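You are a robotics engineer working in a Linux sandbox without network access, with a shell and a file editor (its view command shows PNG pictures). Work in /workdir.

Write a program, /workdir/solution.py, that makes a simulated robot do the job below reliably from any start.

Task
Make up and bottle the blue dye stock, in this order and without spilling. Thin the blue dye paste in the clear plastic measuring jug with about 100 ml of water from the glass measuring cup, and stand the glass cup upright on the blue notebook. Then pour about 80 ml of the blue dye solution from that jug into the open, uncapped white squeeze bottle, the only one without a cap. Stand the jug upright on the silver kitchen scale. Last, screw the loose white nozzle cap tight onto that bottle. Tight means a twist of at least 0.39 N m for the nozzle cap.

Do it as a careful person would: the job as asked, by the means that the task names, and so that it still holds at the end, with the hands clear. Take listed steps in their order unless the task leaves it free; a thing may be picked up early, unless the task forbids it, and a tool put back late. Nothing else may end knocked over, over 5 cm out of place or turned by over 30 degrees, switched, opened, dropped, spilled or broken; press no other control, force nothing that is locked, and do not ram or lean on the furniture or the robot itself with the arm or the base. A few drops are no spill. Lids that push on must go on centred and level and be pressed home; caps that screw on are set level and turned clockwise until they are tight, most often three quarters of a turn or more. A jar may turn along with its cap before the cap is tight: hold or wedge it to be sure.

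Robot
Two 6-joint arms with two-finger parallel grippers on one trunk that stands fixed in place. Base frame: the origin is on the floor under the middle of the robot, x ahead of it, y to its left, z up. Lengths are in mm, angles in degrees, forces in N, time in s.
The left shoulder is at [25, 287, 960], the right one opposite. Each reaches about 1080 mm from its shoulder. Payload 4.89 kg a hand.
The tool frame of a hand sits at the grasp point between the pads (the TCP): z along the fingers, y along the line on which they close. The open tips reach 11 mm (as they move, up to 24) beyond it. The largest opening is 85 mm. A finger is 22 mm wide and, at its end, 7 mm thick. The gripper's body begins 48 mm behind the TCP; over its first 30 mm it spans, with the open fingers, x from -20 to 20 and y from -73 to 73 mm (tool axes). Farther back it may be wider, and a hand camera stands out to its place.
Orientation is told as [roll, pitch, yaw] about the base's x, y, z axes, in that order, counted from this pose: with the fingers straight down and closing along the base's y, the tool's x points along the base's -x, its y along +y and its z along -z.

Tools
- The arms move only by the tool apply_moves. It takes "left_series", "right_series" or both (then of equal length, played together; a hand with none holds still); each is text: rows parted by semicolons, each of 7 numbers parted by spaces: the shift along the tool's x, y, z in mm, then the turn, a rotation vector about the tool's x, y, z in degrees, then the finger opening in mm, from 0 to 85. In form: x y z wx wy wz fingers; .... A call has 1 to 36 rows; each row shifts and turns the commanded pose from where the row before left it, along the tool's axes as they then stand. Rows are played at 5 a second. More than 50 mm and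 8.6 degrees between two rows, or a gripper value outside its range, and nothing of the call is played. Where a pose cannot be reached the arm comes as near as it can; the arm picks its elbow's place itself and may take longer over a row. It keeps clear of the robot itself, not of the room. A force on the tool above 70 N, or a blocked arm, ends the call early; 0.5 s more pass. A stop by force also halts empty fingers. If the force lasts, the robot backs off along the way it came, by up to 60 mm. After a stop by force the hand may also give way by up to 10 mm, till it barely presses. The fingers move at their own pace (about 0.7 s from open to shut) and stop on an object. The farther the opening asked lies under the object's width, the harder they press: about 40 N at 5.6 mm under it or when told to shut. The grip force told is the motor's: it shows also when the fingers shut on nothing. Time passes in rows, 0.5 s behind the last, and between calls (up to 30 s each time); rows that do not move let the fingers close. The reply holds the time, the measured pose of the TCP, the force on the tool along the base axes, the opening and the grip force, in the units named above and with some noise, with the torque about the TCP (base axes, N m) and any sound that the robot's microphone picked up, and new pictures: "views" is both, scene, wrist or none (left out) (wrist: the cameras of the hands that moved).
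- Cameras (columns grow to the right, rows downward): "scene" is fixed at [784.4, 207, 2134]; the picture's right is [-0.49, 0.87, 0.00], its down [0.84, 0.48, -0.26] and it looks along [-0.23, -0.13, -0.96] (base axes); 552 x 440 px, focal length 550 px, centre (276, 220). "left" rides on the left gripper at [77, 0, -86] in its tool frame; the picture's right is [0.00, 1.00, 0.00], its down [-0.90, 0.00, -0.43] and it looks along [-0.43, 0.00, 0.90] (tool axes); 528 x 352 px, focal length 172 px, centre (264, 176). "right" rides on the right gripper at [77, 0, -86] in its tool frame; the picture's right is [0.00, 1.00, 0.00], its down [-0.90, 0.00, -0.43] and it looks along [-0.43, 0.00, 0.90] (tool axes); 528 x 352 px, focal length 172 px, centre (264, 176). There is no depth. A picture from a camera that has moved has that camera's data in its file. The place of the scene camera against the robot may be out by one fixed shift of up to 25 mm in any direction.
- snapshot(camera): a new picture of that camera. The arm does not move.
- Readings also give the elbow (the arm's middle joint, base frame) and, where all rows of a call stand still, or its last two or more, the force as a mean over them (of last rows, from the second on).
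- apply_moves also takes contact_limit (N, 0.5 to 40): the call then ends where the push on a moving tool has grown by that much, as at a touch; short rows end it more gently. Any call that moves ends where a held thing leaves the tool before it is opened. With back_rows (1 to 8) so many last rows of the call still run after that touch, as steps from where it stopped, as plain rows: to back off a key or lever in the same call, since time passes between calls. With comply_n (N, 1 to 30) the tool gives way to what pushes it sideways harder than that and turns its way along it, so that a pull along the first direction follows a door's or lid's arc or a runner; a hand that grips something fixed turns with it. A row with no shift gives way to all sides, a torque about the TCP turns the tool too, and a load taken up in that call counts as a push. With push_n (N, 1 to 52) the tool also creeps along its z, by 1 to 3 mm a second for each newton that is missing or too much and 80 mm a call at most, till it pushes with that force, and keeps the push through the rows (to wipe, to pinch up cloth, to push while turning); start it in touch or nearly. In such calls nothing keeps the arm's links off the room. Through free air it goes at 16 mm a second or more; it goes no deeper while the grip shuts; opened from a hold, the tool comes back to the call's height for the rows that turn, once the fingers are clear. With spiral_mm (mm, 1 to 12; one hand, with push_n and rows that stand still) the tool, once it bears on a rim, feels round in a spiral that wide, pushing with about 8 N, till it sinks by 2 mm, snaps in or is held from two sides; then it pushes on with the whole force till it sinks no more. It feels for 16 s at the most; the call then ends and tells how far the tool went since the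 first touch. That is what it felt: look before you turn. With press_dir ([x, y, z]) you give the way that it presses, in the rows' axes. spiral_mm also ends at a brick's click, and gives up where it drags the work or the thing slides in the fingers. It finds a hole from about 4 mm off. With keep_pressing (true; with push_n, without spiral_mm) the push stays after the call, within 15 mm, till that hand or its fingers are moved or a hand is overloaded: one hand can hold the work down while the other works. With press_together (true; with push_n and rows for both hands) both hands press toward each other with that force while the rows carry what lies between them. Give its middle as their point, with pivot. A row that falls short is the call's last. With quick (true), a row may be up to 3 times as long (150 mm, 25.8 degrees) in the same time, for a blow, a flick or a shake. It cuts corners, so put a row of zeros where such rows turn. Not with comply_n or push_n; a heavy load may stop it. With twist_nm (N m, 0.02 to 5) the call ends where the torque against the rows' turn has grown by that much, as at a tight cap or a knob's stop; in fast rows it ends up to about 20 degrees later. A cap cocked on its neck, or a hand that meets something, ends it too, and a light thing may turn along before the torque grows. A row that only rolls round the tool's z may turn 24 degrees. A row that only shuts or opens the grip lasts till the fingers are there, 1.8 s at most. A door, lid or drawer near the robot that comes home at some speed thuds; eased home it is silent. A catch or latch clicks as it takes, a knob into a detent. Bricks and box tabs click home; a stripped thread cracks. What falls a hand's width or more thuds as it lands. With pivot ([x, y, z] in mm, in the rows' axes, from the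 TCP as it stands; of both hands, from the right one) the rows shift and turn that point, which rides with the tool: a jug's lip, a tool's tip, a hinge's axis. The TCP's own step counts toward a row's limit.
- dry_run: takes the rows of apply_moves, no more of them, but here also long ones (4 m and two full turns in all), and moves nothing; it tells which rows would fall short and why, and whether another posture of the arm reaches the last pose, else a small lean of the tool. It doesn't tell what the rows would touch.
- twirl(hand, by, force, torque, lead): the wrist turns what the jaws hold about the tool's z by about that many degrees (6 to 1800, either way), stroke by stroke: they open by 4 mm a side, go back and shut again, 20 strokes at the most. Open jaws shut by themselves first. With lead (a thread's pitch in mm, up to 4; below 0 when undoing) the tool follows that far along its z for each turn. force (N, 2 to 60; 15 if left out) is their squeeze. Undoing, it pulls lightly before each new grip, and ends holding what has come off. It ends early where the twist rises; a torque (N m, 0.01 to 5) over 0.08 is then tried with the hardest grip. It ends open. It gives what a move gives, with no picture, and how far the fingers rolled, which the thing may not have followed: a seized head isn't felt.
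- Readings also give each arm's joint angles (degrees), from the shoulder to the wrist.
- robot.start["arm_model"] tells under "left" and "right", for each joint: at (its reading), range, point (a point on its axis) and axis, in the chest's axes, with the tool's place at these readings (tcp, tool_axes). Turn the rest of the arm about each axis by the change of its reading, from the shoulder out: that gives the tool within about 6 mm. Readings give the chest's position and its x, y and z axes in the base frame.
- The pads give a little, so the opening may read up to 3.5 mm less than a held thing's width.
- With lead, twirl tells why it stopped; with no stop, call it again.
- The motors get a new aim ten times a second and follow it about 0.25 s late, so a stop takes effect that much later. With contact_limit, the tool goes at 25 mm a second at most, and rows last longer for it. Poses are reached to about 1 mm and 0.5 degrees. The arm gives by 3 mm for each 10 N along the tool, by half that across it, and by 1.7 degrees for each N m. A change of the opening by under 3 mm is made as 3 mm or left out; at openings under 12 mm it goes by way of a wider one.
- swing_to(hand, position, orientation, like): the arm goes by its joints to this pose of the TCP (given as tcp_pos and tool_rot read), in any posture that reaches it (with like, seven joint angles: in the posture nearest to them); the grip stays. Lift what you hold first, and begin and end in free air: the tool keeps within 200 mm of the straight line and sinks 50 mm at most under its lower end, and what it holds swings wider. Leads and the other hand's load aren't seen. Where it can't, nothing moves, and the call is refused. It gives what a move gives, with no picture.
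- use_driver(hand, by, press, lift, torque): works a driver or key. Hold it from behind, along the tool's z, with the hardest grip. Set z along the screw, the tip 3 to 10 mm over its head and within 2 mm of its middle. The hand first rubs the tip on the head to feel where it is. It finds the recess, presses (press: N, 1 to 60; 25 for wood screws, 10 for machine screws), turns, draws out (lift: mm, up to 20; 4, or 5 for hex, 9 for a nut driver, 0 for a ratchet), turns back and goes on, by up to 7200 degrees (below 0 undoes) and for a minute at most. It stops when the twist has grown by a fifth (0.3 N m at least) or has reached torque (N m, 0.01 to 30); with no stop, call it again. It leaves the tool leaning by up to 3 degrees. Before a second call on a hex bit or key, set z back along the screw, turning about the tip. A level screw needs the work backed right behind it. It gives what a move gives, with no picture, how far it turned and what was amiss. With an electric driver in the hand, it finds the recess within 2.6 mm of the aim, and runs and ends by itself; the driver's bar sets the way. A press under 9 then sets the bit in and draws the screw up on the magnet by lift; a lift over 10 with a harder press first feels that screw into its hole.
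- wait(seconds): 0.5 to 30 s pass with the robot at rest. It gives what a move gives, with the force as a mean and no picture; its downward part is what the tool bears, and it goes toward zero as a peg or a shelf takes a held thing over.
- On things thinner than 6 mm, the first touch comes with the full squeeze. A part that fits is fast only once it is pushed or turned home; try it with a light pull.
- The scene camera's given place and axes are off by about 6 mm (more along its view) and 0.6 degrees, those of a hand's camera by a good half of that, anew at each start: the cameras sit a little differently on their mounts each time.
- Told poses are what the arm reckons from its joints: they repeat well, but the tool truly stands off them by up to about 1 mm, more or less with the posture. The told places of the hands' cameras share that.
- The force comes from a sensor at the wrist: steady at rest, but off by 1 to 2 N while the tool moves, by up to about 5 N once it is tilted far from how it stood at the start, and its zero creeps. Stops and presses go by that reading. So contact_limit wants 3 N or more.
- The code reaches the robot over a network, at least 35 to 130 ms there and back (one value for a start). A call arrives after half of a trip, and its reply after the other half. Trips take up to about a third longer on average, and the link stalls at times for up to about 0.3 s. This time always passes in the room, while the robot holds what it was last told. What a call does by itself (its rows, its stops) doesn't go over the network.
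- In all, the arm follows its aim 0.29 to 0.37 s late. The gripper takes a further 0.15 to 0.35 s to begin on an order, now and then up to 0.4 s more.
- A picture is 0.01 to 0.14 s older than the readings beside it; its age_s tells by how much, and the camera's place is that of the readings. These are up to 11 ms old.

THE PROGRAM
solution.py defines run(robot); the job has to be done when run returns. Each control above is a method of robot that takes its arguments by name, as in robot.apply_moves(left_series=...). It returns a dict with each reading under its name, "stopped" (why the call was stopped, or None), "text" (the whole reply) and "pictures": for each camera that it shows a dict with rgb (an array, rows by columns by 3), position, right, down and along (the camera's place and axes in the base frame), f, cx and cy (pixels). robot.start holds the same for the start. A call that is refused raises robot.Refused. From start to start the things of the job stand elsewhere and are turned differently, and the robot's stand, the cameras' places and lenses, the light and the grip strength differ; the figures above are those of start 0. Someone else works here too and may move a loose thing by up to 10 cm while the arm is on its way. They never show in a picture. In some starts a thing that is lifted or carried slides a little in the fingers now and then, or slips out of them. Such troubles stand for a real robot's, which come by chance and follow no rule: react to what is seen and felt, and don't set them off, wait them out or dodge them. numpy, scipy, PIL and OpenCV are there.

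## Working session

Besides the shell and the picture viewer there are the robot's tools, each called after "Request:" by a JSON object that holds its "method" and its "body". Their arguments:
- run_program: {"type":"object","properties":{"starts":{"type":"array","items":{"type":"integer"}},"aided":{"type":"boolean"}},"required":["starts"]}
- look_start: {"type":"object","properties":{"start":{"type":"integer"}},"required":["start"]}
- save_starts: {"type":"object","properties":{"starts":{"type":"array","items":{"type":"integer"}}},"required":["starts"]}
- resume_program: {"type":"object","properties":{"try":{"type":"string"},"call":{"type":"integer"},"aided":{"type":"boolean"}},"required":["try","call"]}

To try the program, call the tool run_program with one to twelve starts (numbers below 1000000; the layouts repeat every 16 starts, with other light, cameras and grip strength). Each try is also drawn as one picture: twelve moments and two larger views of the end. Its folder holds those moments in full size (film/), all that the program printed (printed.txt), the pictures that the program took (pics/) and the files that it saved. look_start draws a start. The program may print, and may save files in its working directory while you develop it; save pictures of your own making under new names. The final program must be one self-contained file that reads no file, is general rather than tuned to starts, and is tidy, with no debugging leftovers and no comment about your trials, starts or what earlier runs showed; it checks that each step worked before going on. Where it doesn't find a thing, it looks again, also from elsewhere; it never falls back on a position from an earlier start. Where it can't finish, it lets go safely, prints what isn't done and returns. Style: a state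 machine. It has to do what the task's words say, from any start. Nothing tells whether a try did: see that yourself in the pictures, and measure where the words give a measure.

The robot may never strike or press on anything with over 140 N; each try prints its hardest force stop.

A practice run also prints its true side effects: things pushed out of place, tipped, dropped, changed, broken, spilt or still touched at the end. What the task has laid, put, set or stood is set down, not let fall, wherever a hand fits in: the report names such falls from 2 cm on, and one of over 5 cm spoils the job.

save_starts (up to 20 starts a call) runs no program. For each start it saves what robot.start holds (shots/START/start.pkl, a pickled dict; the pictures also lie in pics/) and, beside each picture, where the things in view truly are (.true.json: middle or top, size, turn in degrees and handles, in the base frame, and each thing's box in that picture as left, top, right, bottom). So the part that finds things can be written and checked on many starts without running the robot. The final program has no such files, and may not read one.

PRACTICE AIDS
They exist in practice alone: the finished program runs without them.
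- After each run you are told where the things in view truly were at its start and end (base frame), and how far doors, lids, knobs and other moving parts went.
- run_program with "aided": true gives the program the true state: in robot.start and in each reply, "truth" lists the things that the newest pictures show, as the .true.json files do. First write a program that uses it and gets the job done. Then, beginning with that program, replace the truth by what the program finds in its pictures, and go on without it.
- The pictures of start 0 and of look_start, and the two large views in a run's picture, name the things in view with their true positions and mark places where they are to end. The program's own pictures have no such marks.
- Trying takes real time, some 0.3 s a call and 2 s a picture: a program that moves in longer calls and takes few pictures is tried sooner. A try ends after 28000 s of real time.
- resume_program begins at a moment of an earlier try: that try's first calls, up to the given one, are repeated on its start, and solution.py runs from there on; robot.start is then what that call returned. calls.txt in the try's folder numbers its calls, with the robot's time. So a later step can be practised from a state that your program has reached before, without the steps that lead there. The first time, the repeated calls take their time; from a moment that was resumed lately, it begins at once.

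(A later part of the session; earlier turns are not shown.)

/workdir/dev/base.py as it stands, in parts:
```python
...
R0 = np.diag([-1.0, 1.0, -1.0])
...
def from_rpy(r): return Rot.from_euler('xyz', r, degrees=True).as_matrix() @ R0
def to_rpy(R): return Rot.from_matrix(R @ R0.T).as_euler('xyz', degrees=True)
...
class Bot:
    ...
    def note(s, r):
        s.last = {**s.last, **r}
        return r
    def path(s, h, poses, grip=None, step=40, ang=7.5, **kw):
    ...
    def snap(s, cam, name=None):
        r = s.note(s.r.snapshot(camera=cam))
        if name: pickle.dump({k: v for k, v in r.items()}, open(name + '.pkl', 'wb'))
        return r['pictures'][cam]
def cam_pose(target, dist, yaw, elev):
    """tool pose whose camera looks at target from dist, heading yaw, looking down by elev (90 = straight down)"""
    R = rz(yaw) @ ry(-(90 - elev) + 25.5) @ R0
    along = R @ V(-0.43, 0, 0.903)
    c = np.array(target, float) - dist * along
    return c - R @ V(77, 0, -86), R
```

View /workdir/dev/a.png

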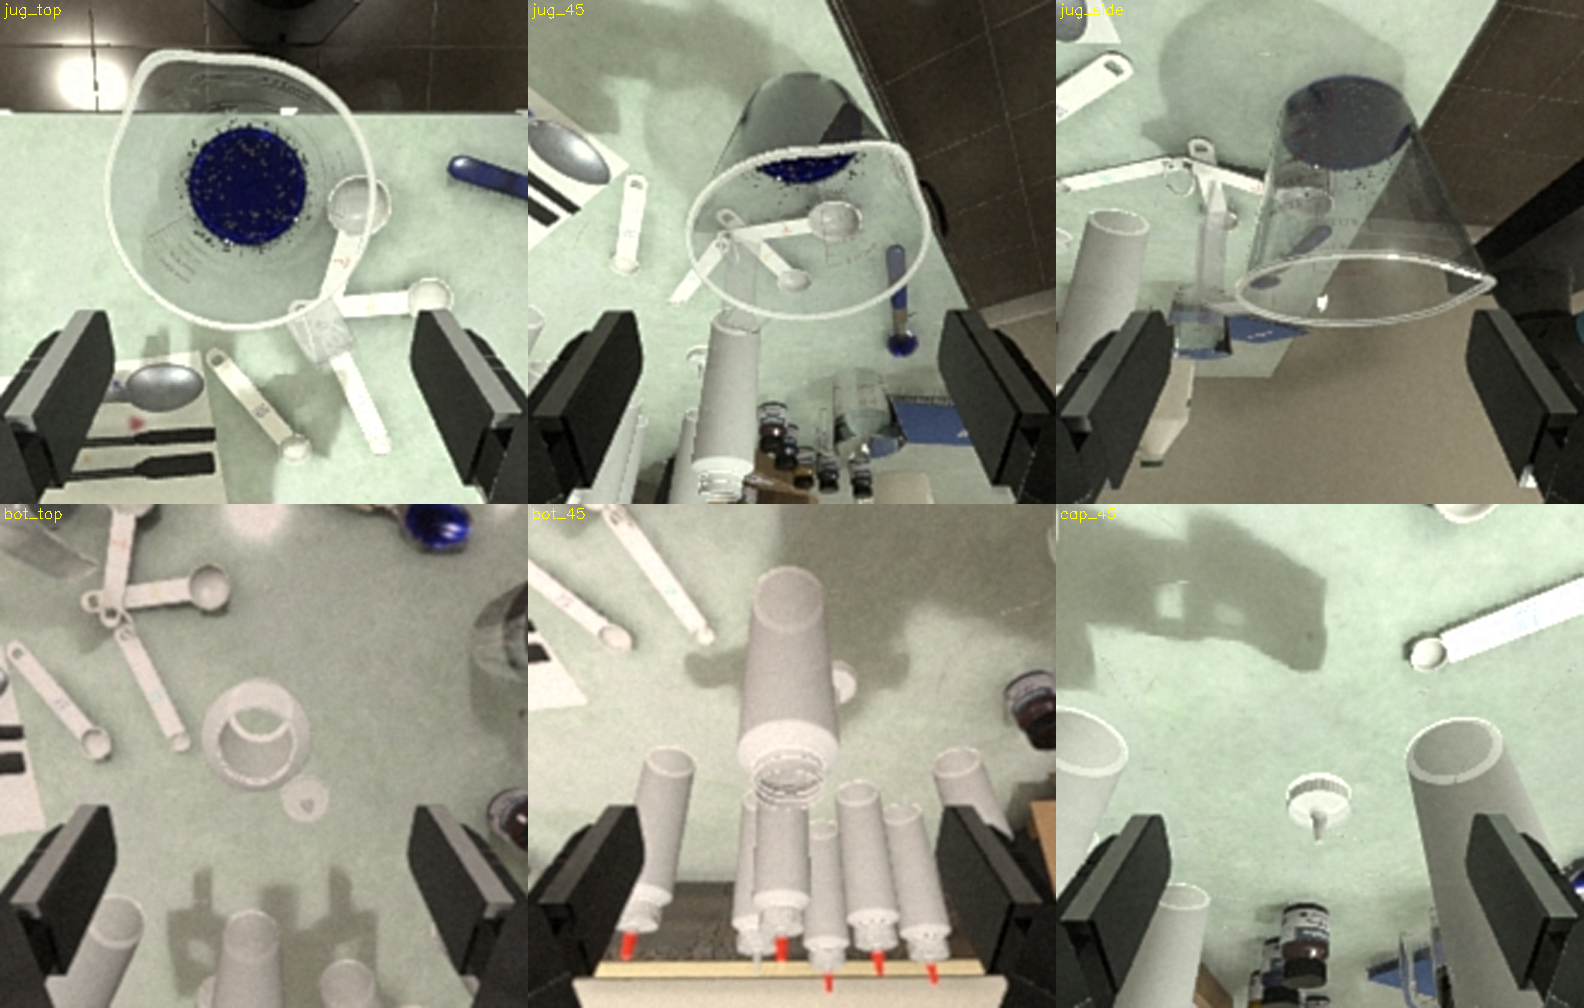

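View /workdir/runs/002_start0/film.png

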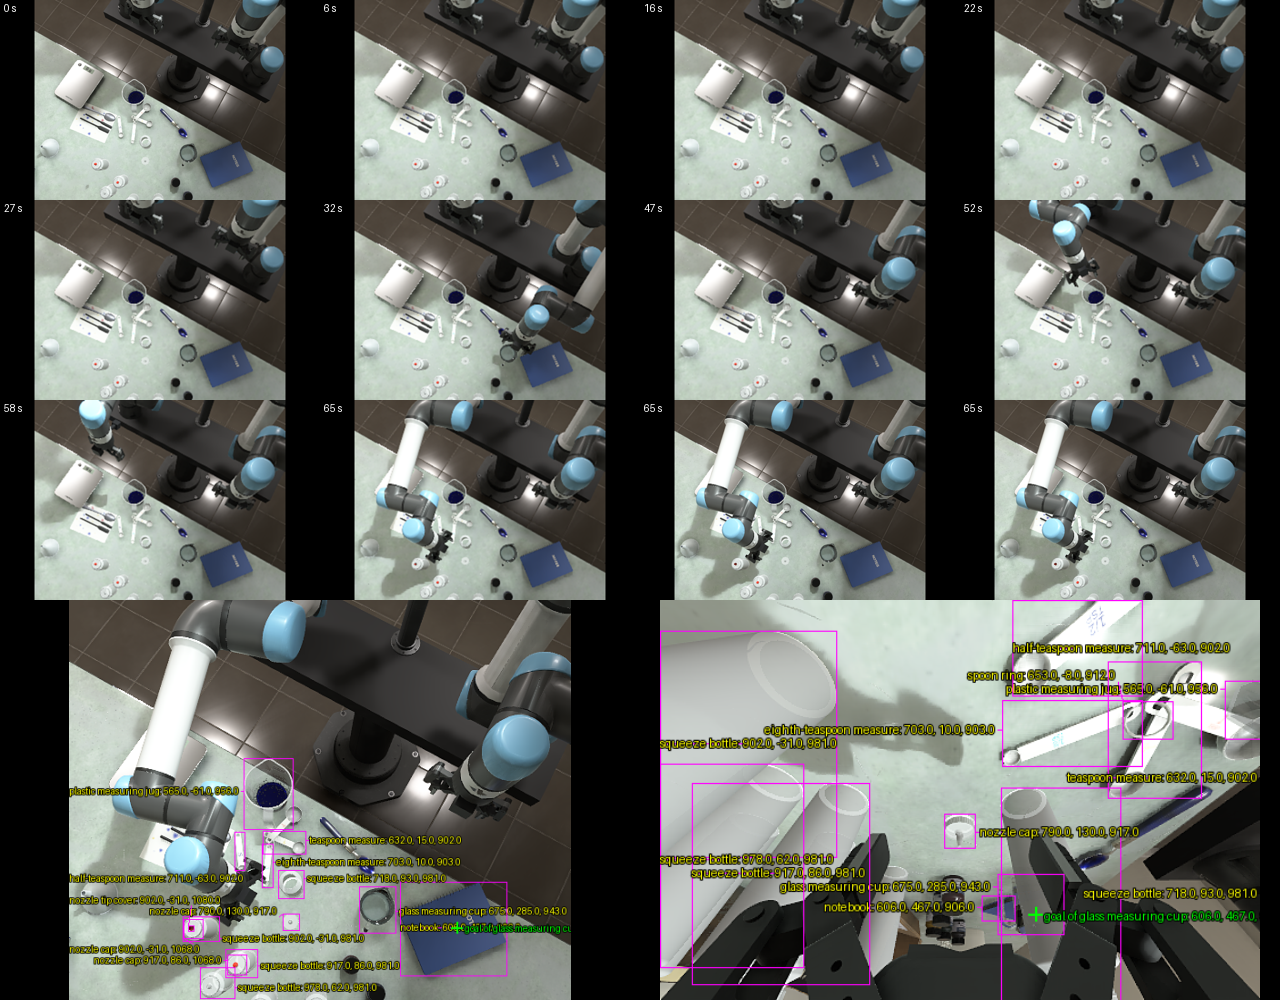

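```bash
cd /workdir/runs/002_start0; python3 - <<'E'
import pickle,glob
seen={}
for f in glob.glob('*.pkl'):
    d=pickle.load(open(f,'rb'))
    for t in d['truth']:
        seen[(t['name'],tuple(t.get('centre',t.get('top'))))]=t
for k in sorted(seen): print({a:b for a,b in seen[k].items() if a!='box'})
E
cd /workdir; cat > dev/kin.py <<'E'
import numpy as np, pickle
from scipy.spatial.transform import Rotation as Rot
class Arm:
    def __init__(s, m, chest=(0,0,960)):
        idx=[0,1,3,4,5,6]
        s.at=np.array(m['at'])[idx]; s.rng=np.array(m['range'])[idx]
        s.pt=np.array(m['point'])[idx]+chest; s.ax=np.array(m['axis'])[idx]; s.ax/=np.linalg.norm(s.ax,axis=1)[:,None]
        s.tcp=np.array(m['tcp'])+chest; s.R=np.array(m['tool_axes']).T
    def fk(s,q):
        R=np.eye(3); t=np.zeros(3); P=[];A=[]
        for i in range(6):
            P.append(R@s.pt[i]+t); A.append(R@s.ax[i])
            r=Rot.from_rotvec(s.ax[i]*np.radians(q[i]-s.at[i])).as_matrix()
            t=R@(s.pt[i]-r@s.pt[i])+t; R=R@r
        return R@s.tcp+t,R@s.R,np.array(P),np.array(A)
if __name__=='__main__':
    np.set_printoptions(precision=1,suppress=True)
    d=pickle.load(open('shots/0/start.pkl','rb'))
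    for h in ('left','right'):
        a=Arm(d['arm_model'][h])
        for q in ([0,0,0,0,0,0],[0,0,90,90,90,0],[0,90,0,0,0,0]):
            p,R,P,A=a.fk(np.array(q,float)); print(h,q,p,R.T.round(2).tolist()); print(P.round(1).tolist(),A.round(2).tolist())
    a=Arm(d['arm_model']['left']); print(a.fk([-21.6, 11.6,100.8, 107.2, 51.3, -98.5])[0])
    a=Arm(d['arm_model']['right']); print(a.fk([-2.1, 9.7,98.0, 98.0, 51.5, -105.4])[0])
E
python3 dev/kin.py
```

```text
{'name': 'blue-handled spoon', 'centre': [562.0, 155.0, 906.0], 'size': [190.0, 36.0, 11.0], 'yaw': 73.0, 'tilt': 0, 'foot_top_z': [900.0, 911.0]}
{'name': 'dye jar', 'centre': [802.0, 300.0, 927.0], 'size': [41.0, 41.0, 55.0], 'yaw': -34.0, 'tilt': 0, 'foot_top_z': [900.0, 955.0]}
{'name': 'dye jar', 'centre': [826.0, 377.0, 927.0], 'size': [41.0, 41.0, 55.0], 'yaw': -26.0, 'tilt': 0, 'foot_top_z': [900.0, 955.0]}
{'name': 'dye jar', 'centre': [829.0, 525.0, 927.0], 'size': [41.0, 41.0, 55.0], 'yaw': -57.0, 'tilt': 0, 'foot_top_z': [900.0, 955.0]}
{'name': 'dye jar', 'centre': [851.0, 479.0, 927.0], 'size': [41.0, 41.0, 55.0], 'yaw': -49.0, 'tilt': 0, 'foot_top_z': [900.0, 955.0]}
{'name': 'dye jar lid', 'centre': [802.0, 300.0, 951.0], 'size': [37.0, 36.0, 14.0], 'yaw': -34.0, 'tilt': 0, 'foot_top_z': [944.0, 958.0]}
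{'name': 'dye jar lid', 'centre': [826.0, 377.0, 951.0], 'size': [37.0, 36.0, 14.0], 'yaw': -26.0, 'tilt': 0, 'foot_top_z': [944.0, 958.0]}
{'name': 'dye jar lid', 'centre': [829.0, 525.0, 951.0], 'size': [37.0, 36.0, 14.0], 'yaw': -57.0, 'tilt': 0, 'foot_top_z': [944.0, 958.0]}
{'name': 'dye jar lid', 'centre': [851.0, 479.0, 951.0], 'size': [37.0, 36.0, 14.0], 'yaw': -49.0, 'tilt': 0, 'foot_top_z': [944.0, 958.0]}
{'name': 'eighth-teaspoon measure', 'centre': [703.0, 10.0, 903.0], 'moves': 'turns', 'axis': [0.01, -0.02, 1.0], 'pivot': [662.0, -9.0, 903.0], 'now': -0.0, 'shut_open': [-70.0, 70.0]}
{'name': 'glass measuring cup', 'centre': [675.0, 285.0, 943.0], 'size': [106.0, 79.0, 86.0], 'yaw': -177.0, 'tilt': 0, 'foot_top_z': [900.0, 986.0]}
{'name': 'half-teaspoon measure', 'centre': [711.0, -63.0, 902.0], 'size': [111.0, 25.0, 9.0], 'yaw': 40.0, 'tilt': 4, 'foot_top_z': [894.0, 910.0]}
{'name': 'kitchen scale', 'centre': [630.0, -360.0, 909.0], 'size': [170.0, 220.0, 18.0], 'yaw': -90.0, 'tilt': 0, 'foot_top_z': [900.0, 918.0]}
{'name': 'kitchen scale pan', 'top': [648.0, -360.0, 918.0], 'size': [146.0, 140.0], 'yaw': -90.0}
{'name': 'kitchen scale tare button', 'centre': [544.0, -415.0, 919.0], 'handles': [[544.0, -415.0, 921.0]], 'moves': 'slides', 'axis': [0.0, 0.0, -1.0], 'now': -0.0, 'shut_open': [0.0, 2.0]}
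{'name': 'narrow powder spatula', 'centre': [741.0, -170.0, 904.0], 'size': [150.0, 14.0, 7.0], 'yaw': -87.0, 'tilt': 0, 'foot_top_z': [900.0, 908.0]}
{'name': 'near side box flap', 'centre': [933.0, 355.0, 1009.0], 'moves': 'turns', 'axis': [0.25, 0.02, 0.97], 'pivot': [914.0, 373.0, 942.0], 'now': 0.0, 'shut_open': [-178.0, 20.0]}
{'name': 'notebook', 'centre': [606.0, 467.0, 906.0], 'size': [155.0, 210.0, 13.0], 'yaw': 51.0, 'tilt': 0, 'foot_top_z': [900.0, 913.0]}
{'name': 'nozzle cap', 'centre': [790.0, 130.0, 917.0], 'size': [38.0, 38.0, 34.0], 'yaw': -90.0, 'tilt': 0, 'foot_top_z': [900.0, 934.0]}
{'name': 'nozzle cap', 'centre': [902.0, -31.0, 1068.0], 'size': [38.0, 38.0, 34.0], 'yaw': -168.0, 'tilt': 0, 'foot_top_z': [1051.0, 1085.0]}
{'name': 'nozzle cap', 'centre': [907.0, 269.0, 1068.0], 'size': [38.0, 38.0, 34.0], 'yaw': -90.0, 'tilt': 0, 'foot_top_z': [1051.0, 1085.0]}
{'name': 'nozzle cap', 'centre': [917.0, 86.0, 1068.0], 'size': [38.0, 38.0, 34.0], 'yaw': 51.0, 'tilt': 0, 'foot_top_z': [1051.0, 1085.0]}
{'name': 'nozzle cap', 'centre': [964.0, 171.0, 1068.0], 'size': [38.0, 38.0, 34.0], 'yaw': 4.0, 'tilt': 0, 'foot_top_z': [1051.0, 1085.0]}
{'name': 'nozzle cap', 'centre': [978.0, 62.0, 1068.0], 'size': [38.0, 38.0, 34.0], 'yaw': 98.0, 'tilt': 0, 'foot_top_z': [1051.0, 1085.0]}
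{'name': 'nozzle tip cover', 'centre': [902.0, -31.0, 1080.0], 'size': [12.0, 10.0, 17.0], 'yaw': -168.0, 'tilt': 0, 'foot_top_z': [1071.0, 1088.0]}
{'name': 'nozzle tip cover', 'centre': [907.0, 269.0, 1080.0], 'size': [12.0, 10.0, 17.0], 'yaw': -90.0, 'tilt': 0, 'foot_top_z': [1071.0, 1088.0]}
{'name': 'nozzle tip cover', 'centre': [917.0, 86.0, 1080.0], 'size': [12.0, 10.0, 17.0], 'yaw': 51.0, 'tilt': 0, 'foot_top_z': [1071.0, 1088.0]}
{'name': 'paper towel', 'centre': [757.0, -190.0, 900.0], 'corners': [[845.0, -273.0, 900.0], [818.0, -85.0, 900.0], [669.0, -106.0, 900.0], [696.0, -295.0, 900.0]], 'top_z': 901.0, 'own_corners': [[669.0, -106.0, 900.0], [696.0, -295.0, 900.0], [845.0, -273.0, 900.0], [818.0, -85.0, 900.0]], 'lies_open': 1.0}
{'name': 'plastic measuring jug', 'centre': [565.0, -61.0, 956.0], 'size': [146.0, 111.0, 112.0], 'yaw': -149.0, 'tilt': 0, 'foot_top_z': [900.0, 1012.0]}
{'name': 'ringed tablespoon measure', 'centre': [598.0, -6.0, 905.0], 'size': [118.0, 41.0, 16.0], 'yaw': 166.0, 'tilt': 6, 'foot_top_z': [890.0, 920.0]}
{'name': 'spoon ring', 'centre': [653.0, -8.0, 912.0], 'moves': 'turns', 'axis': [-0.5, 0.87, 0.02], 'pivot': [647.0, -18.0, 908.0], 'now': -0.0, 'shut_open': [-40.0, 40.0]}
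{'name': 'squeeze bottle', 'centre': [718.0, 93.0, 981.0], 'size': [51.0, 51.0, 162.0], 'yaw': -86.0, 'tilt': 0, 'foot_top_z': [900.0, 1061.0]}
{'name': 'squeeze bottle', 'centre': [902.0, -31.0, 981.0], 'size': [51.0, 51.0, 162.0], 'yaw': -168.0, 'tilt': 0, 'foot_top_z': [900.0, 1061.0]}
{'name': 'squeeze bottle', 'centre': [907.0, 269.0, 981.0], 'size': [51.0, 51.0, 162.0], 'yaw': -90.0, 'tilt': 0, 'foot_top_z': [900.0, 1061.0]}
{'name': 'squeeze bottle', 'centre': [917.0, 86.0, 981.0], 'size': [51.0, 51.0, 162.0], 'yaw': 51.0, 'tilt': 0, 'foot_top_z': [900.0, 1061.0]}
{'name': 'tarnished spoon', 'centre': [707.0, -197.0, 905.0], 'size': [188.0, 39.0, 9.0], 'yaw': 98.0, 'tilt': 0, 'foot_top_z': [900.0, 909.0]}
{'name': 'teaspoon measure', 'centre': [632.0, 15.0, 902.0], 'size': [114.0, 32.0, 11.0], 'yaw': 97.0, 'tilt': 6, 'foot_top_z': [891.0, 914.0]}
{'name': 'wide powder spatula', 'centre': [768.0, -176.0, 904.0], 'size': [160.0, 20.0, 7.0], 'yaw': -85.0, 'tilt': 2, 'foot_top_z': [900.0, 908.0]}
left [0, 0, 0, 0, 0, 0] [ 159.8   43.9 1777.1] [[-1.0, -0.0, 0.0], [-0.0, 0.0, -1.0], [0.0, -1.0, -0.0]]
[[60.0, 420.0, 960.0], [60.0, 282.0, 960.0], [59.9, 413.0, 1385.0], [59.9, 413.0, 1777.1], [59.9, 286.0, 1777.1], [159.8, 185.9, 1777.1]] [[0.0, 0.0, -1.0], [-0.0, 1.0, 0.0], [-0.0, 1.0, 0.0], [0.0, -1.0, -0.0], [1.0, 0.0, 0.0], [-0.0, 1.0, 0.0]]
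left [0, 0, 90, 90, 90, 0] [ 552.  286. 1143.] [[-1.0, -0.0, -0.0], [-0.0, 1.0, 0.0], [0.0, 0.0, -1.0]]
[[60.0, 420.0, 960.0], [60.0, 282.0, 960.0], [59.9, 413.0, 1385.0], [452.1, 413.0, 1385.0], [452.1, 286.0, 1385.0], [552.0, 286.0, 1285.0]] [[0.0, 0.0, -1.0], [-0.0, 1.0, 0.0], [-0.0, 1.0, 0.0], [0.0, -1.0, -0.0], [1.0, 0.0, 0.0], [-0.0, -0.0, 1.0]]
left [0, 90, 0, 0, 0, 0] [877.1  44.  860.2] [[0.0, -0.0, 1.0], [-1.0, -0.0, 0.0], [0.0, -1.0, -0.0]]
[[60.0, 420.0, 960.0], [60.0, 282.0, 960.0], [485.0, 413.1, 960.1], [877.1, 413.0, 960.1], [877.1, 286.0, 960.1], [877.1, 186.0, 860.2]] [[0.0, 0.0, -1.0], [-0.0, 1.0, 0.0], [-0.0, 1.0, 0.0], [0.0, -1.0, -0.0], [0.0, 0.0, -1.0], [-0.0, 1.0, 0.0]]
right [0, 0, 0, 0, 0, 0] [ 160.   -43.9 1777.1] [[-1.0, -0.0, 0.0], [0.0, -0.0, 1.0], [-0.0, 1.0, 0.0]]
[[60.0, -420.0, 960.0], [60.0, -282.0, 960.0], [60.0, -413.0, 1385.0], [60.1, -413.0, 1777.0], [60.0, -286.0, 1777.0], [160.1, -185.9, 1777.0]] [[0.0, 0.0, 1.0], [0.0, 1.0, 0.0], [0.0, 1.0, 0.0], [-0.0, -1.0, 0.0], [-1.0, 0.0, 0.0], [-0.0, 1.0, 0.0]]
right [0, 0, 90, 90, 90, 0] [ 552.  -285.9 1142.9] [[-1.0, -0.0, 0.0], [-0.0, 1.0, 0.0], [-0.0, 0.0, -1.0]]
[[60.0, -420.0, 960.0], [60.0, -282.0, 960.0], [60.0, -413.0, 1385.0], [452.1, -413.0, 1385.0], [452.0, -286.0, 1385.0], [552.1, -286.0, 1284.9]] [[0.0, 0.0, 1.0], [0.0, 1.0, 0.0], [0.0, 1.0, 0.0], [-0.0, -1.0, 0.0], [-1.0, 0.0, 0.0], [-0.0, 0.0, -1.0]]
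right [0, 90, 0, 0, 0, 0] [877.  -43.9 860. ] [[0.0, -0.0, 1.0], [1.0, -0.0, -0.0], [0.0, 1.0, 0.0]]
[[60.0, -420.0, 960.0], [60.0, -282.0, 960.0], [485.0, -413.0, 959.9], [877.0, -413.0, 959.9], [877.0, -286.0, 959.9], [877.0, -185.9, 859.9]] [[0.0, 0.0, 1.0], [0.0, 1.0, 0.0], [0.0, 1.0, 0.0], [-0.0, -1.0, -0.0], [0.0, -0.0, 1.0], [0.0, 1.0, 0.0]]
[ 658.1  350.  1029.7]
[ 581.8 -154.3 1056.1]
```

```bash
cd /workdir; cat > dev/u.py <<'E'
import pickle, numpy as np, cv2, json, glob, os
np.set_printoptions(precision=2,suppress=True,linewidth=170)
def V(*a): return np.array(a,float)
def load(f):
    d=pickle.load(open(f,'rb')); return list(d['pictures'].values())[0] if 'pictures' in d else d
def proj(p,X):
    d=np.asarray(X,float)-p['position']; z=d@p['along']
    return np.stack([p['cx']+p['f']*(d@p['right'])/z-0.5,p['cy']+p['f']*(d@p['down'])/z-0.5],-1)
def plane(p,o,ex,ey,xr,yr,res=0.25,grid=10):
    xs=np.arange(xr[0],xr[1],res); ys=np.arange(yr[1],yr[0],-res)
    X=V(*o)+xs[None,:,None]*V(*ex)+ys[:,None,None]*V(*ey)
    uv=proj(p,X).astype(np.float32)
    im=cv2.remap(np.ascontiguousarray(p['rgb'][:,:,::-1]),uv[...,0],uv[...,1],cv2.INTER_CUBIC)
    if grid:
        for x in range(int(np.ceil(xr[0]/grid))*grid,xr[1],grid):
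            for y in range(int(np.ceil(yr[0]/grid))*grid,yr[1],grid):
                c=(int((x-xr[0])/res),int((yr[1]-y)/res)); cv2.circle(im,c,2 if x%50==0 and y%50==0 else 1,(0,0,255) if x==0 or y==0 else (0,255,255),-1)
    return im
def hd(a): return V(np.cos(np.radians(a)),np.sin(np.radians(a)),0)
def tile(ims,cols,out):
    H=max(i.shape[0] for i in ims);W=max(i.shape[1] for i in ims)
    ims=[cv2.copyMakeBorder(i,0,H-i.shape[0],0,W-i.shape[1],0) for i in ims]
    while len(ims)%cols: ims.append(np.zeros_like(ims[0]))
    cv2.imwrite(out,np.vstack([np.hstack(ims[i:i+cols]) for i in range(0,len(ims),cols)]))
E
python3 - <<'E'
import sys; sys.path.insert(0,'dev')
from u import *
r='runs/002_start0/'
ims=[plane(load(r+'cup_top.pkl'),(675,285,986),hd(-177),hd(-87),(-80,80),(-60,60),0.25),
plane(load(r+'cup_side.pkl'),(675,285,900),hd(-177),(0,0,1),(-80,80),(-20,100),0.25),
plane(load(r+'jug_top.pkl'),(565,-61,1012),hd(-149),hd(-59),(-90,90),(-70,70),0.28),
plane(load(r+'jug_side.pkl'),(565,-61,900),hd(-149),(0,0,1),(-90,90),(-15,125),0.28)]
tile(ims,2,'dev/a.png')
E
```

```text
(no output)
```

View /workdir/dev/a.png

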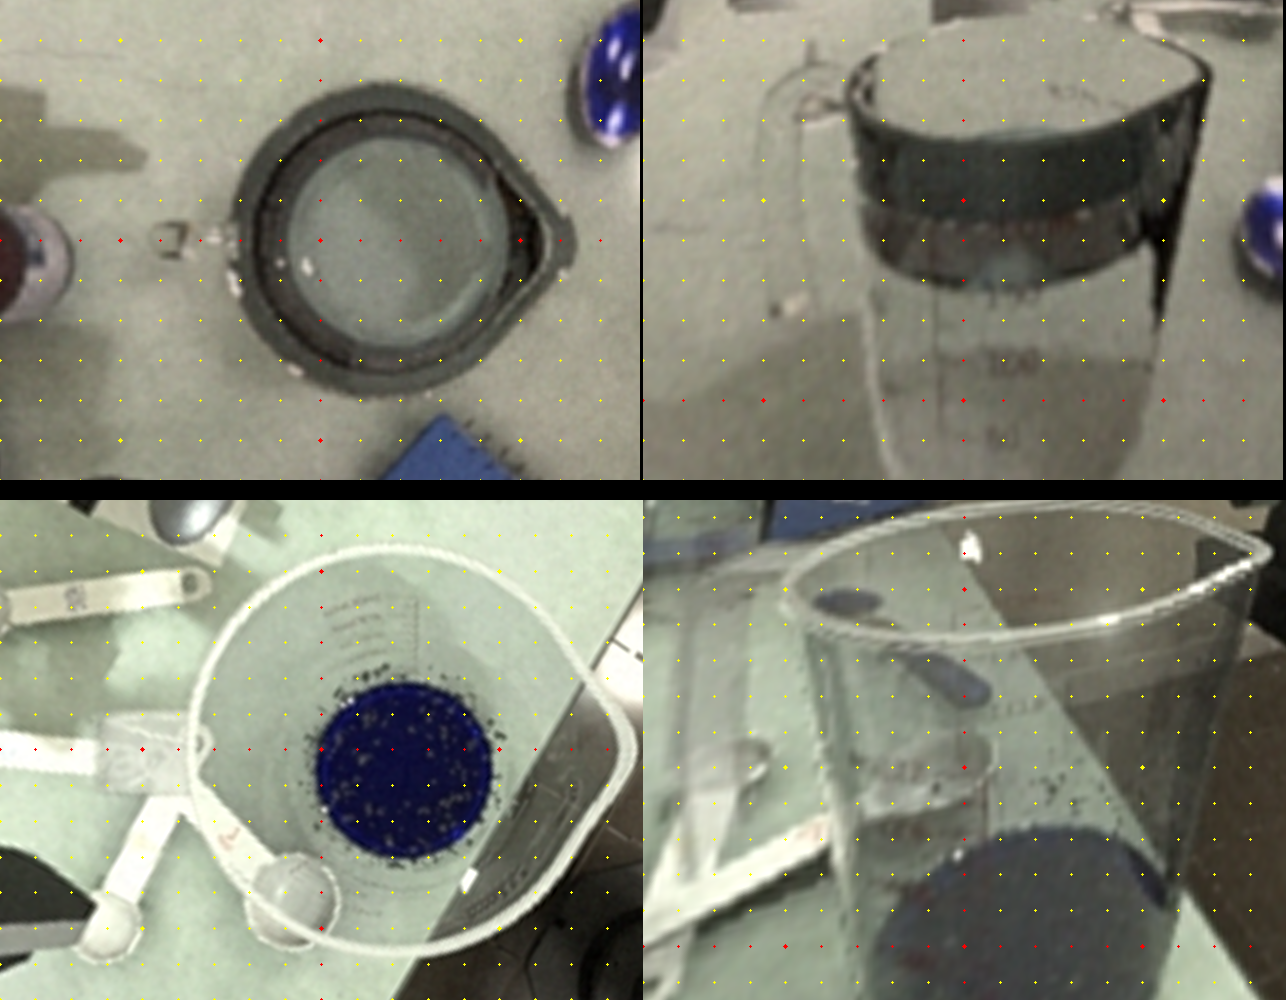

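```bash
cd /workdir; python3 - <<'E'
import sys; sys.path.insert(0,'dev')
from u import *
from base import from_rpy
ims=[]
for s in range(16):
    d=pickle.load(open(f'shots/{s}/start.pkl','rb'))
    o=[]
    for h in ('left','right'):
        p=d['pictures'][h]; R=from_rpy(d[h+'_tool_rot'])
        o+= [R.T@(p['position']-d[h+'_tcp_pos']), R.T@p['along']*100, d[h+'_grip_width']]
    print(s,*o)
    if s<8: ims.append(cv2.resize(d['pictures']['left']['rgb'][190:352,114:414,::-1],None,fx=2,fy=2,interpolation=cv2.INTER_CUBIC))
for f in sorted(glob.glob('runs/002_start0/*.pkl')):
    p=load(f); print(f,p['position'],p['along'],p['age_s'])
tile(ims[:6],2,'dev/a.png')
E
```

```text
0 [ 77.15  -0.1  -88.33] [-42.96   0.05  90.31] 85.2 [ 77.1  -0.1 -85.5] [-43.02   0.1   90.27] 85.2
1 [ 76.9  -0.2 -88.3] [-42.93  -0.05  90.32] 85.2 [ 76.7   -0.37 -85.5 ] [-42.99  -0.02  90.29] 85.2
2 [ 76.7  -0.4 -88. ] [-43.05  -0.03  90.26] 85.3 [ 77.1    0.02 -85.53] [-43.12  -0.08  90.22] 85.3
3 [ 76.55  -0.13 -87.37] [-42.93   0.15  90.32] 85.2 [ 76.75  -0.07 -85.93] [-42.91   0.2   90.33] 85.2
4 [ 76.8   0.3 -88. ] [-43.04   0.06  90.26] 85.3 [ 76.85   0.33 -85.67] [-43.06   0.15  90.26] 85.3
5 [ 77.3    0.55 -87.9 ] [-42.95  -0.06  90.31] 85.2 [ 77.1    0.35 -85.5 ] [-42.94  -0.01  90.31] 85.2
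6 [ 77.2   0.2 -87.6] [-43.01   0.02  90.28] 85.2 [ 76.8    0.22 -86.1 ] [-42.95   0.04  90.31] 85.2
7 [ 76.7  -0.5 -88.1] [-42.9    0.1   90.34] 85.1 [ 76.5  -0.6 -85.8] [-42.89   0.05  90.34] 85.1
8 [ 76.5  -0.2 -88.2] [-43.09   0.17  90.24] 85.1 [ 76.7  -0.2 -85.9] [-43.06   0.09  90.25] 85.1
9 [ 76.9   0.6 -87.3] [-43.13  -0.14  90.22] 85.1 [ 76.85   0.5  -85.77] [-43.1   -0.07  90.23] 85.1
10 [ 77.     0.43 -88.1 ] [-43.05   0.1   90.26] 85.3 [ 76.9   0.5 -85.5] [-43.02   0.16  90.28] 85.3
11 [ 76.75   0.37 -87.67] [-43.1    0.01  90.23] 85.0 [ 77.    -0.03 -85.3 ] [-43.08   0.1   90.24] 85.0
12 [ 76.6  -0.2 -88. ] [-43.09  -0.12  90.24] 85.3 [ 76.6   -0.15 -85.63] [-43.07  -0.15  90.24] 85.3
13 [ 76.75  -0.31 -87.63] [-43.11  -0.13  90.23] 85.1 [ 77.2   0.3 -86. ] [-43.21  -0.18  90.18] 85.1
14 [ 76.55  -0.11 -88.23] [-42.86   0.11  90.36] 85.1 [ 76.6  -0.1 -85.5] [-42.98   0.19  90.29] 85.1
15 [ 76.6   0.4 -87.9] [-42.93  -0.01  90.31] 85.3 [ 76.55   0.42 -85.73] [-42.85   0.01  90.36] 85.3
runs/002_start0/bot_45.pkl [ 557.1   93.3 1168.4] [ 0.77  0.   -0.64] 0.049
runs/002_start0/bot_top.pkl [ 684.    96.3 1230.4] [ 0.18 -0.   -0.98] 0.049
runs/002_start0/cap_45.pkl [ 790.1  -70.9 1056.9] [ 0.    0.71 -0.71] 0.023
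runs/002_start0/cap_top.pkl [ 655.   -25.2 1245.8] [ 0.37  0.14 -0.92] 0.035
runs/002_start0/cup_45.pkl [ 533.   284.5 1106.7] [ 0.71  0.   -0.71] 0.031
runs/002_start0/cup_45b.pkl [ 602.8  407.3 1106.4] [ 0.36 -0.61 -0.7 ] 0.02
runs/002_start0/cup_side.pkl [ 628.7  459.6 1051.4] [ 0.24 -0.87 -0.43] 0.021
runs/002_start0/cup_top.pkl [ 646.3  284.8 1155.6] [ 0.17 -0.   -0.99] 0.03
runs/002_start0/jug_45.pkl [ 483.3 -201.6 1148.4] [ 0.35  0.62 -0.7 ] 0.03
runs/002_start0/jug_side.pkl [ 601.  -266.9 1072.7] [-0.16  0.89 -0.42] 0.02
runs/002_start0/jug_top.pkl [ 533.4  -61.2 1188.1] [ 0.18  0.   -0.98] 0.018
```

View /workdir/dev/a.png

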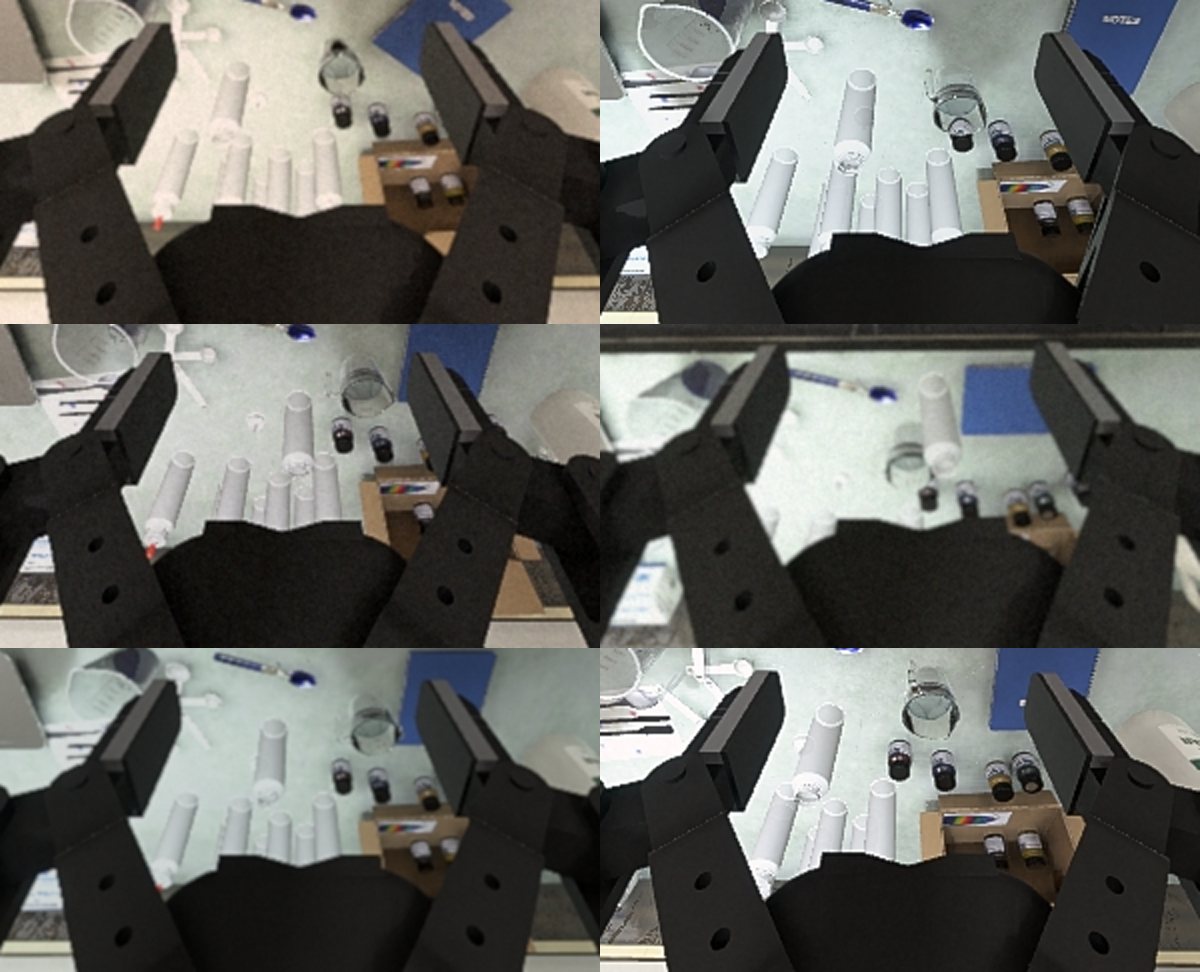

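```bash
cd /workdir; cat >> dev/base.py <<'E'
MIR = np.diag([1.0, -1.0, 1.0]); BASE = V(60, 420, 960); UP = V(0, 0, 1)
LIM = np.array([[-170, 170], [-95, 112], [2, 164], [-66, 273], [-170, 170], [-175, 175]], float)
def hd(a): return V(math.cos(math.radians(a)), math.sin(math.radians(a)), 0)
def ik(h, p, R):
    if h == 'right': p, R = MIR @ p, MIR @ R @ MIR
    z, x = R[:, 2], R[:, 0]
    w = p - 242 * z - BASE; rho = math.hypot(w[0], w[1])
    if rho < 140: return None
    phi = math.atan2(w[1], w[0]) + math.asin(134 / rho)
    u = V(math.cos(phi), math.sin(phi), 0); v = V(-u[1], u[0], 0)
    q5 = math.acos(max(-1, min(1, -z @ v)))
    a = math.atan2(-z @ u, -z[2])
    r, hh = w @ u - 100 * math.cos(a), w[2] + 100 * math.sin(a)
    c = (r * r + hh * hh - 425 ** 2 - 392 ** 2) / (2 * 425 * 392)
    if abs(c) > 1: return None
    q3 = math.acos(c); q2 = math.atan2(r, hh) - math.atan2(392 * math.sin(q3), 425 + 392 * c)
    x0 = math.sin(a) * UP - math.cos(a) * u
    q6 = math.atan2(-x @ np.cross(z, x0), x @ x0)
    return np.degrees([-phi, q2, q3, q2 + q3 - a, q5, q6])
def fk(h, q):
    q1, q2, q3, q4, q5, q6 = np.radians(q)
    u = V(math.cos(q1), -math.sin(q1), 0); v = V(-u[1], u[0], 0); a = q2 + q3 - q4
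    el = BASE + 425 * (math.sin(q2) * u + math.cos(q2) * UP)
    w1 = el + 392 * (math.sin(q2 + q3) * u + math.cos(q2 + q3) * UP)
    e = math.cos(a) * u - math.sin(a) * UP
    z = -math.cos(q5) * v - math.sin(q5) * (math.sin(a) * u + math.cos(a) * UP)
    x = -math.cos(q6) * e + math.sin(q6) * np.cross(z, e)
    p, R = w1 - 134 * v + 100 * e + 242 * z, np.column_stack([x, np.cross(z, x), z])
    return (MIR @ p, MIR @ R @ MIR) if h == 'right' else (p, R)
def jpath(b, h, p, R, **kw):
    q0 = np.array(b.last[h + '_joint angles'])[[0, 1, 3, 4, 5, 6]]; q1 = ik(h, np.array(p, float), R)
    if q1 is None: print('unreachable', h, p, to_rpy(R)); return None
    n = max(1, int(np.abs(q1 - q0).max() / 12))
    return b.path(h, [fk(h, q0 + (q1 - q0) * (i + 1) / n) for i in range(n)], **kw)
E
python3 - <<'E'
import sys; sys.path.insert(0,'dev')
from base import *
print(ik('left',V(658.5, 350.0, 1030.7),from_rpy([0.3, -39.0, -75.2])), [-21.6, 11.6, 100.8, 107.2, 51.3, -98.5])
print(ik('right',V(582.0, -154.2, 1055.7),from_rpy([0.1, -39.5, 99.9])), [-2.1, 9.7, 98.0, 98.0, 51.5, -105.4])
p,R=fk('right',[-2.1, 9.7, 98.0, 98.0, 51.5, -105.4]); print(p,to_rpy(R))
E
cat > dev/p2.py <<'E'
def truth(r):
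    T = {}
    for t in r['truth']: T.setdefault(t['name'], t)
    return T
def run(robot):
    b = Bot(robot); T = truth(robot.start)
    jug = V(*T['plastic measuring jug']['centre'])
    for h, sg in (('left', 1), ('right', -1)):
        tgt = jug + (V(60, 330, -56) if h == 'left' else V(110, -90, -56))
        k = 0
        for yaw, elev, dist in [(0, 65, 370), (0, 85, 330), (60, 85, 330), (120, 85, 330), (90, 60, 380), (45, 50, 420), (0, 45, 420), (-45, 50, 420), (-90, 60, 380), (-120, 85, 330), (-60, 85, 330)]:
            p, R = cam_pose(tgt, dist, yaw, elev)
            if ik(h, p, R) is None or ik(h, p, R)[2] < 12: print('skip', h, yaw, elev); continue
            jpath(b, h, p, R); b.note(robot.wait(seconds=0.5)); b.snap(h, f'{h}_{k:02d}'); k += 1
        p, R = cam_pose(jug + V(110, -650 if h == 'right' else 250, -56), 330, 0, 70)
        jpath(b, h, p, R)
        for g in (85, 40, 0):
            b.note(robot.apply_moves(**{h + '_series': f'0 0 0 0 0 0 {g};' * 4 + f'0 0 0 0 0 0 {g}'})); b.snap(h, f'g{h}_{g}')
        jpath(b, h, V(400, 300 * sg, 1250), R0, grip=85)
    for i in range(30):
        r = robot.wait(seconds=2 if i < 20 else 8)
        print('F', r['clock'], r['left_mean force'], r['right_mean force'])
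E
cat dev/base.py dev/p2.py > solution.py
```

```text
[-21.59636551  11.56314581 100.734005   107.20324218  51.28042662
 -98.48099461] [-21.6, 11.6, 100.8, 107.2, 51.3, -98.5]
[  -2.0715417     9.81501188   97.90025727   97.88904662   51.54637293
 -105.44185087] [-2.1, 9.7, 98.0, 98.0, 51.5, -105.4]
[ 581.79814229 -154.29362701 1056.21053934] [-3.78300857e-02 -3.95184477e+01  9.99190770e+01]
```

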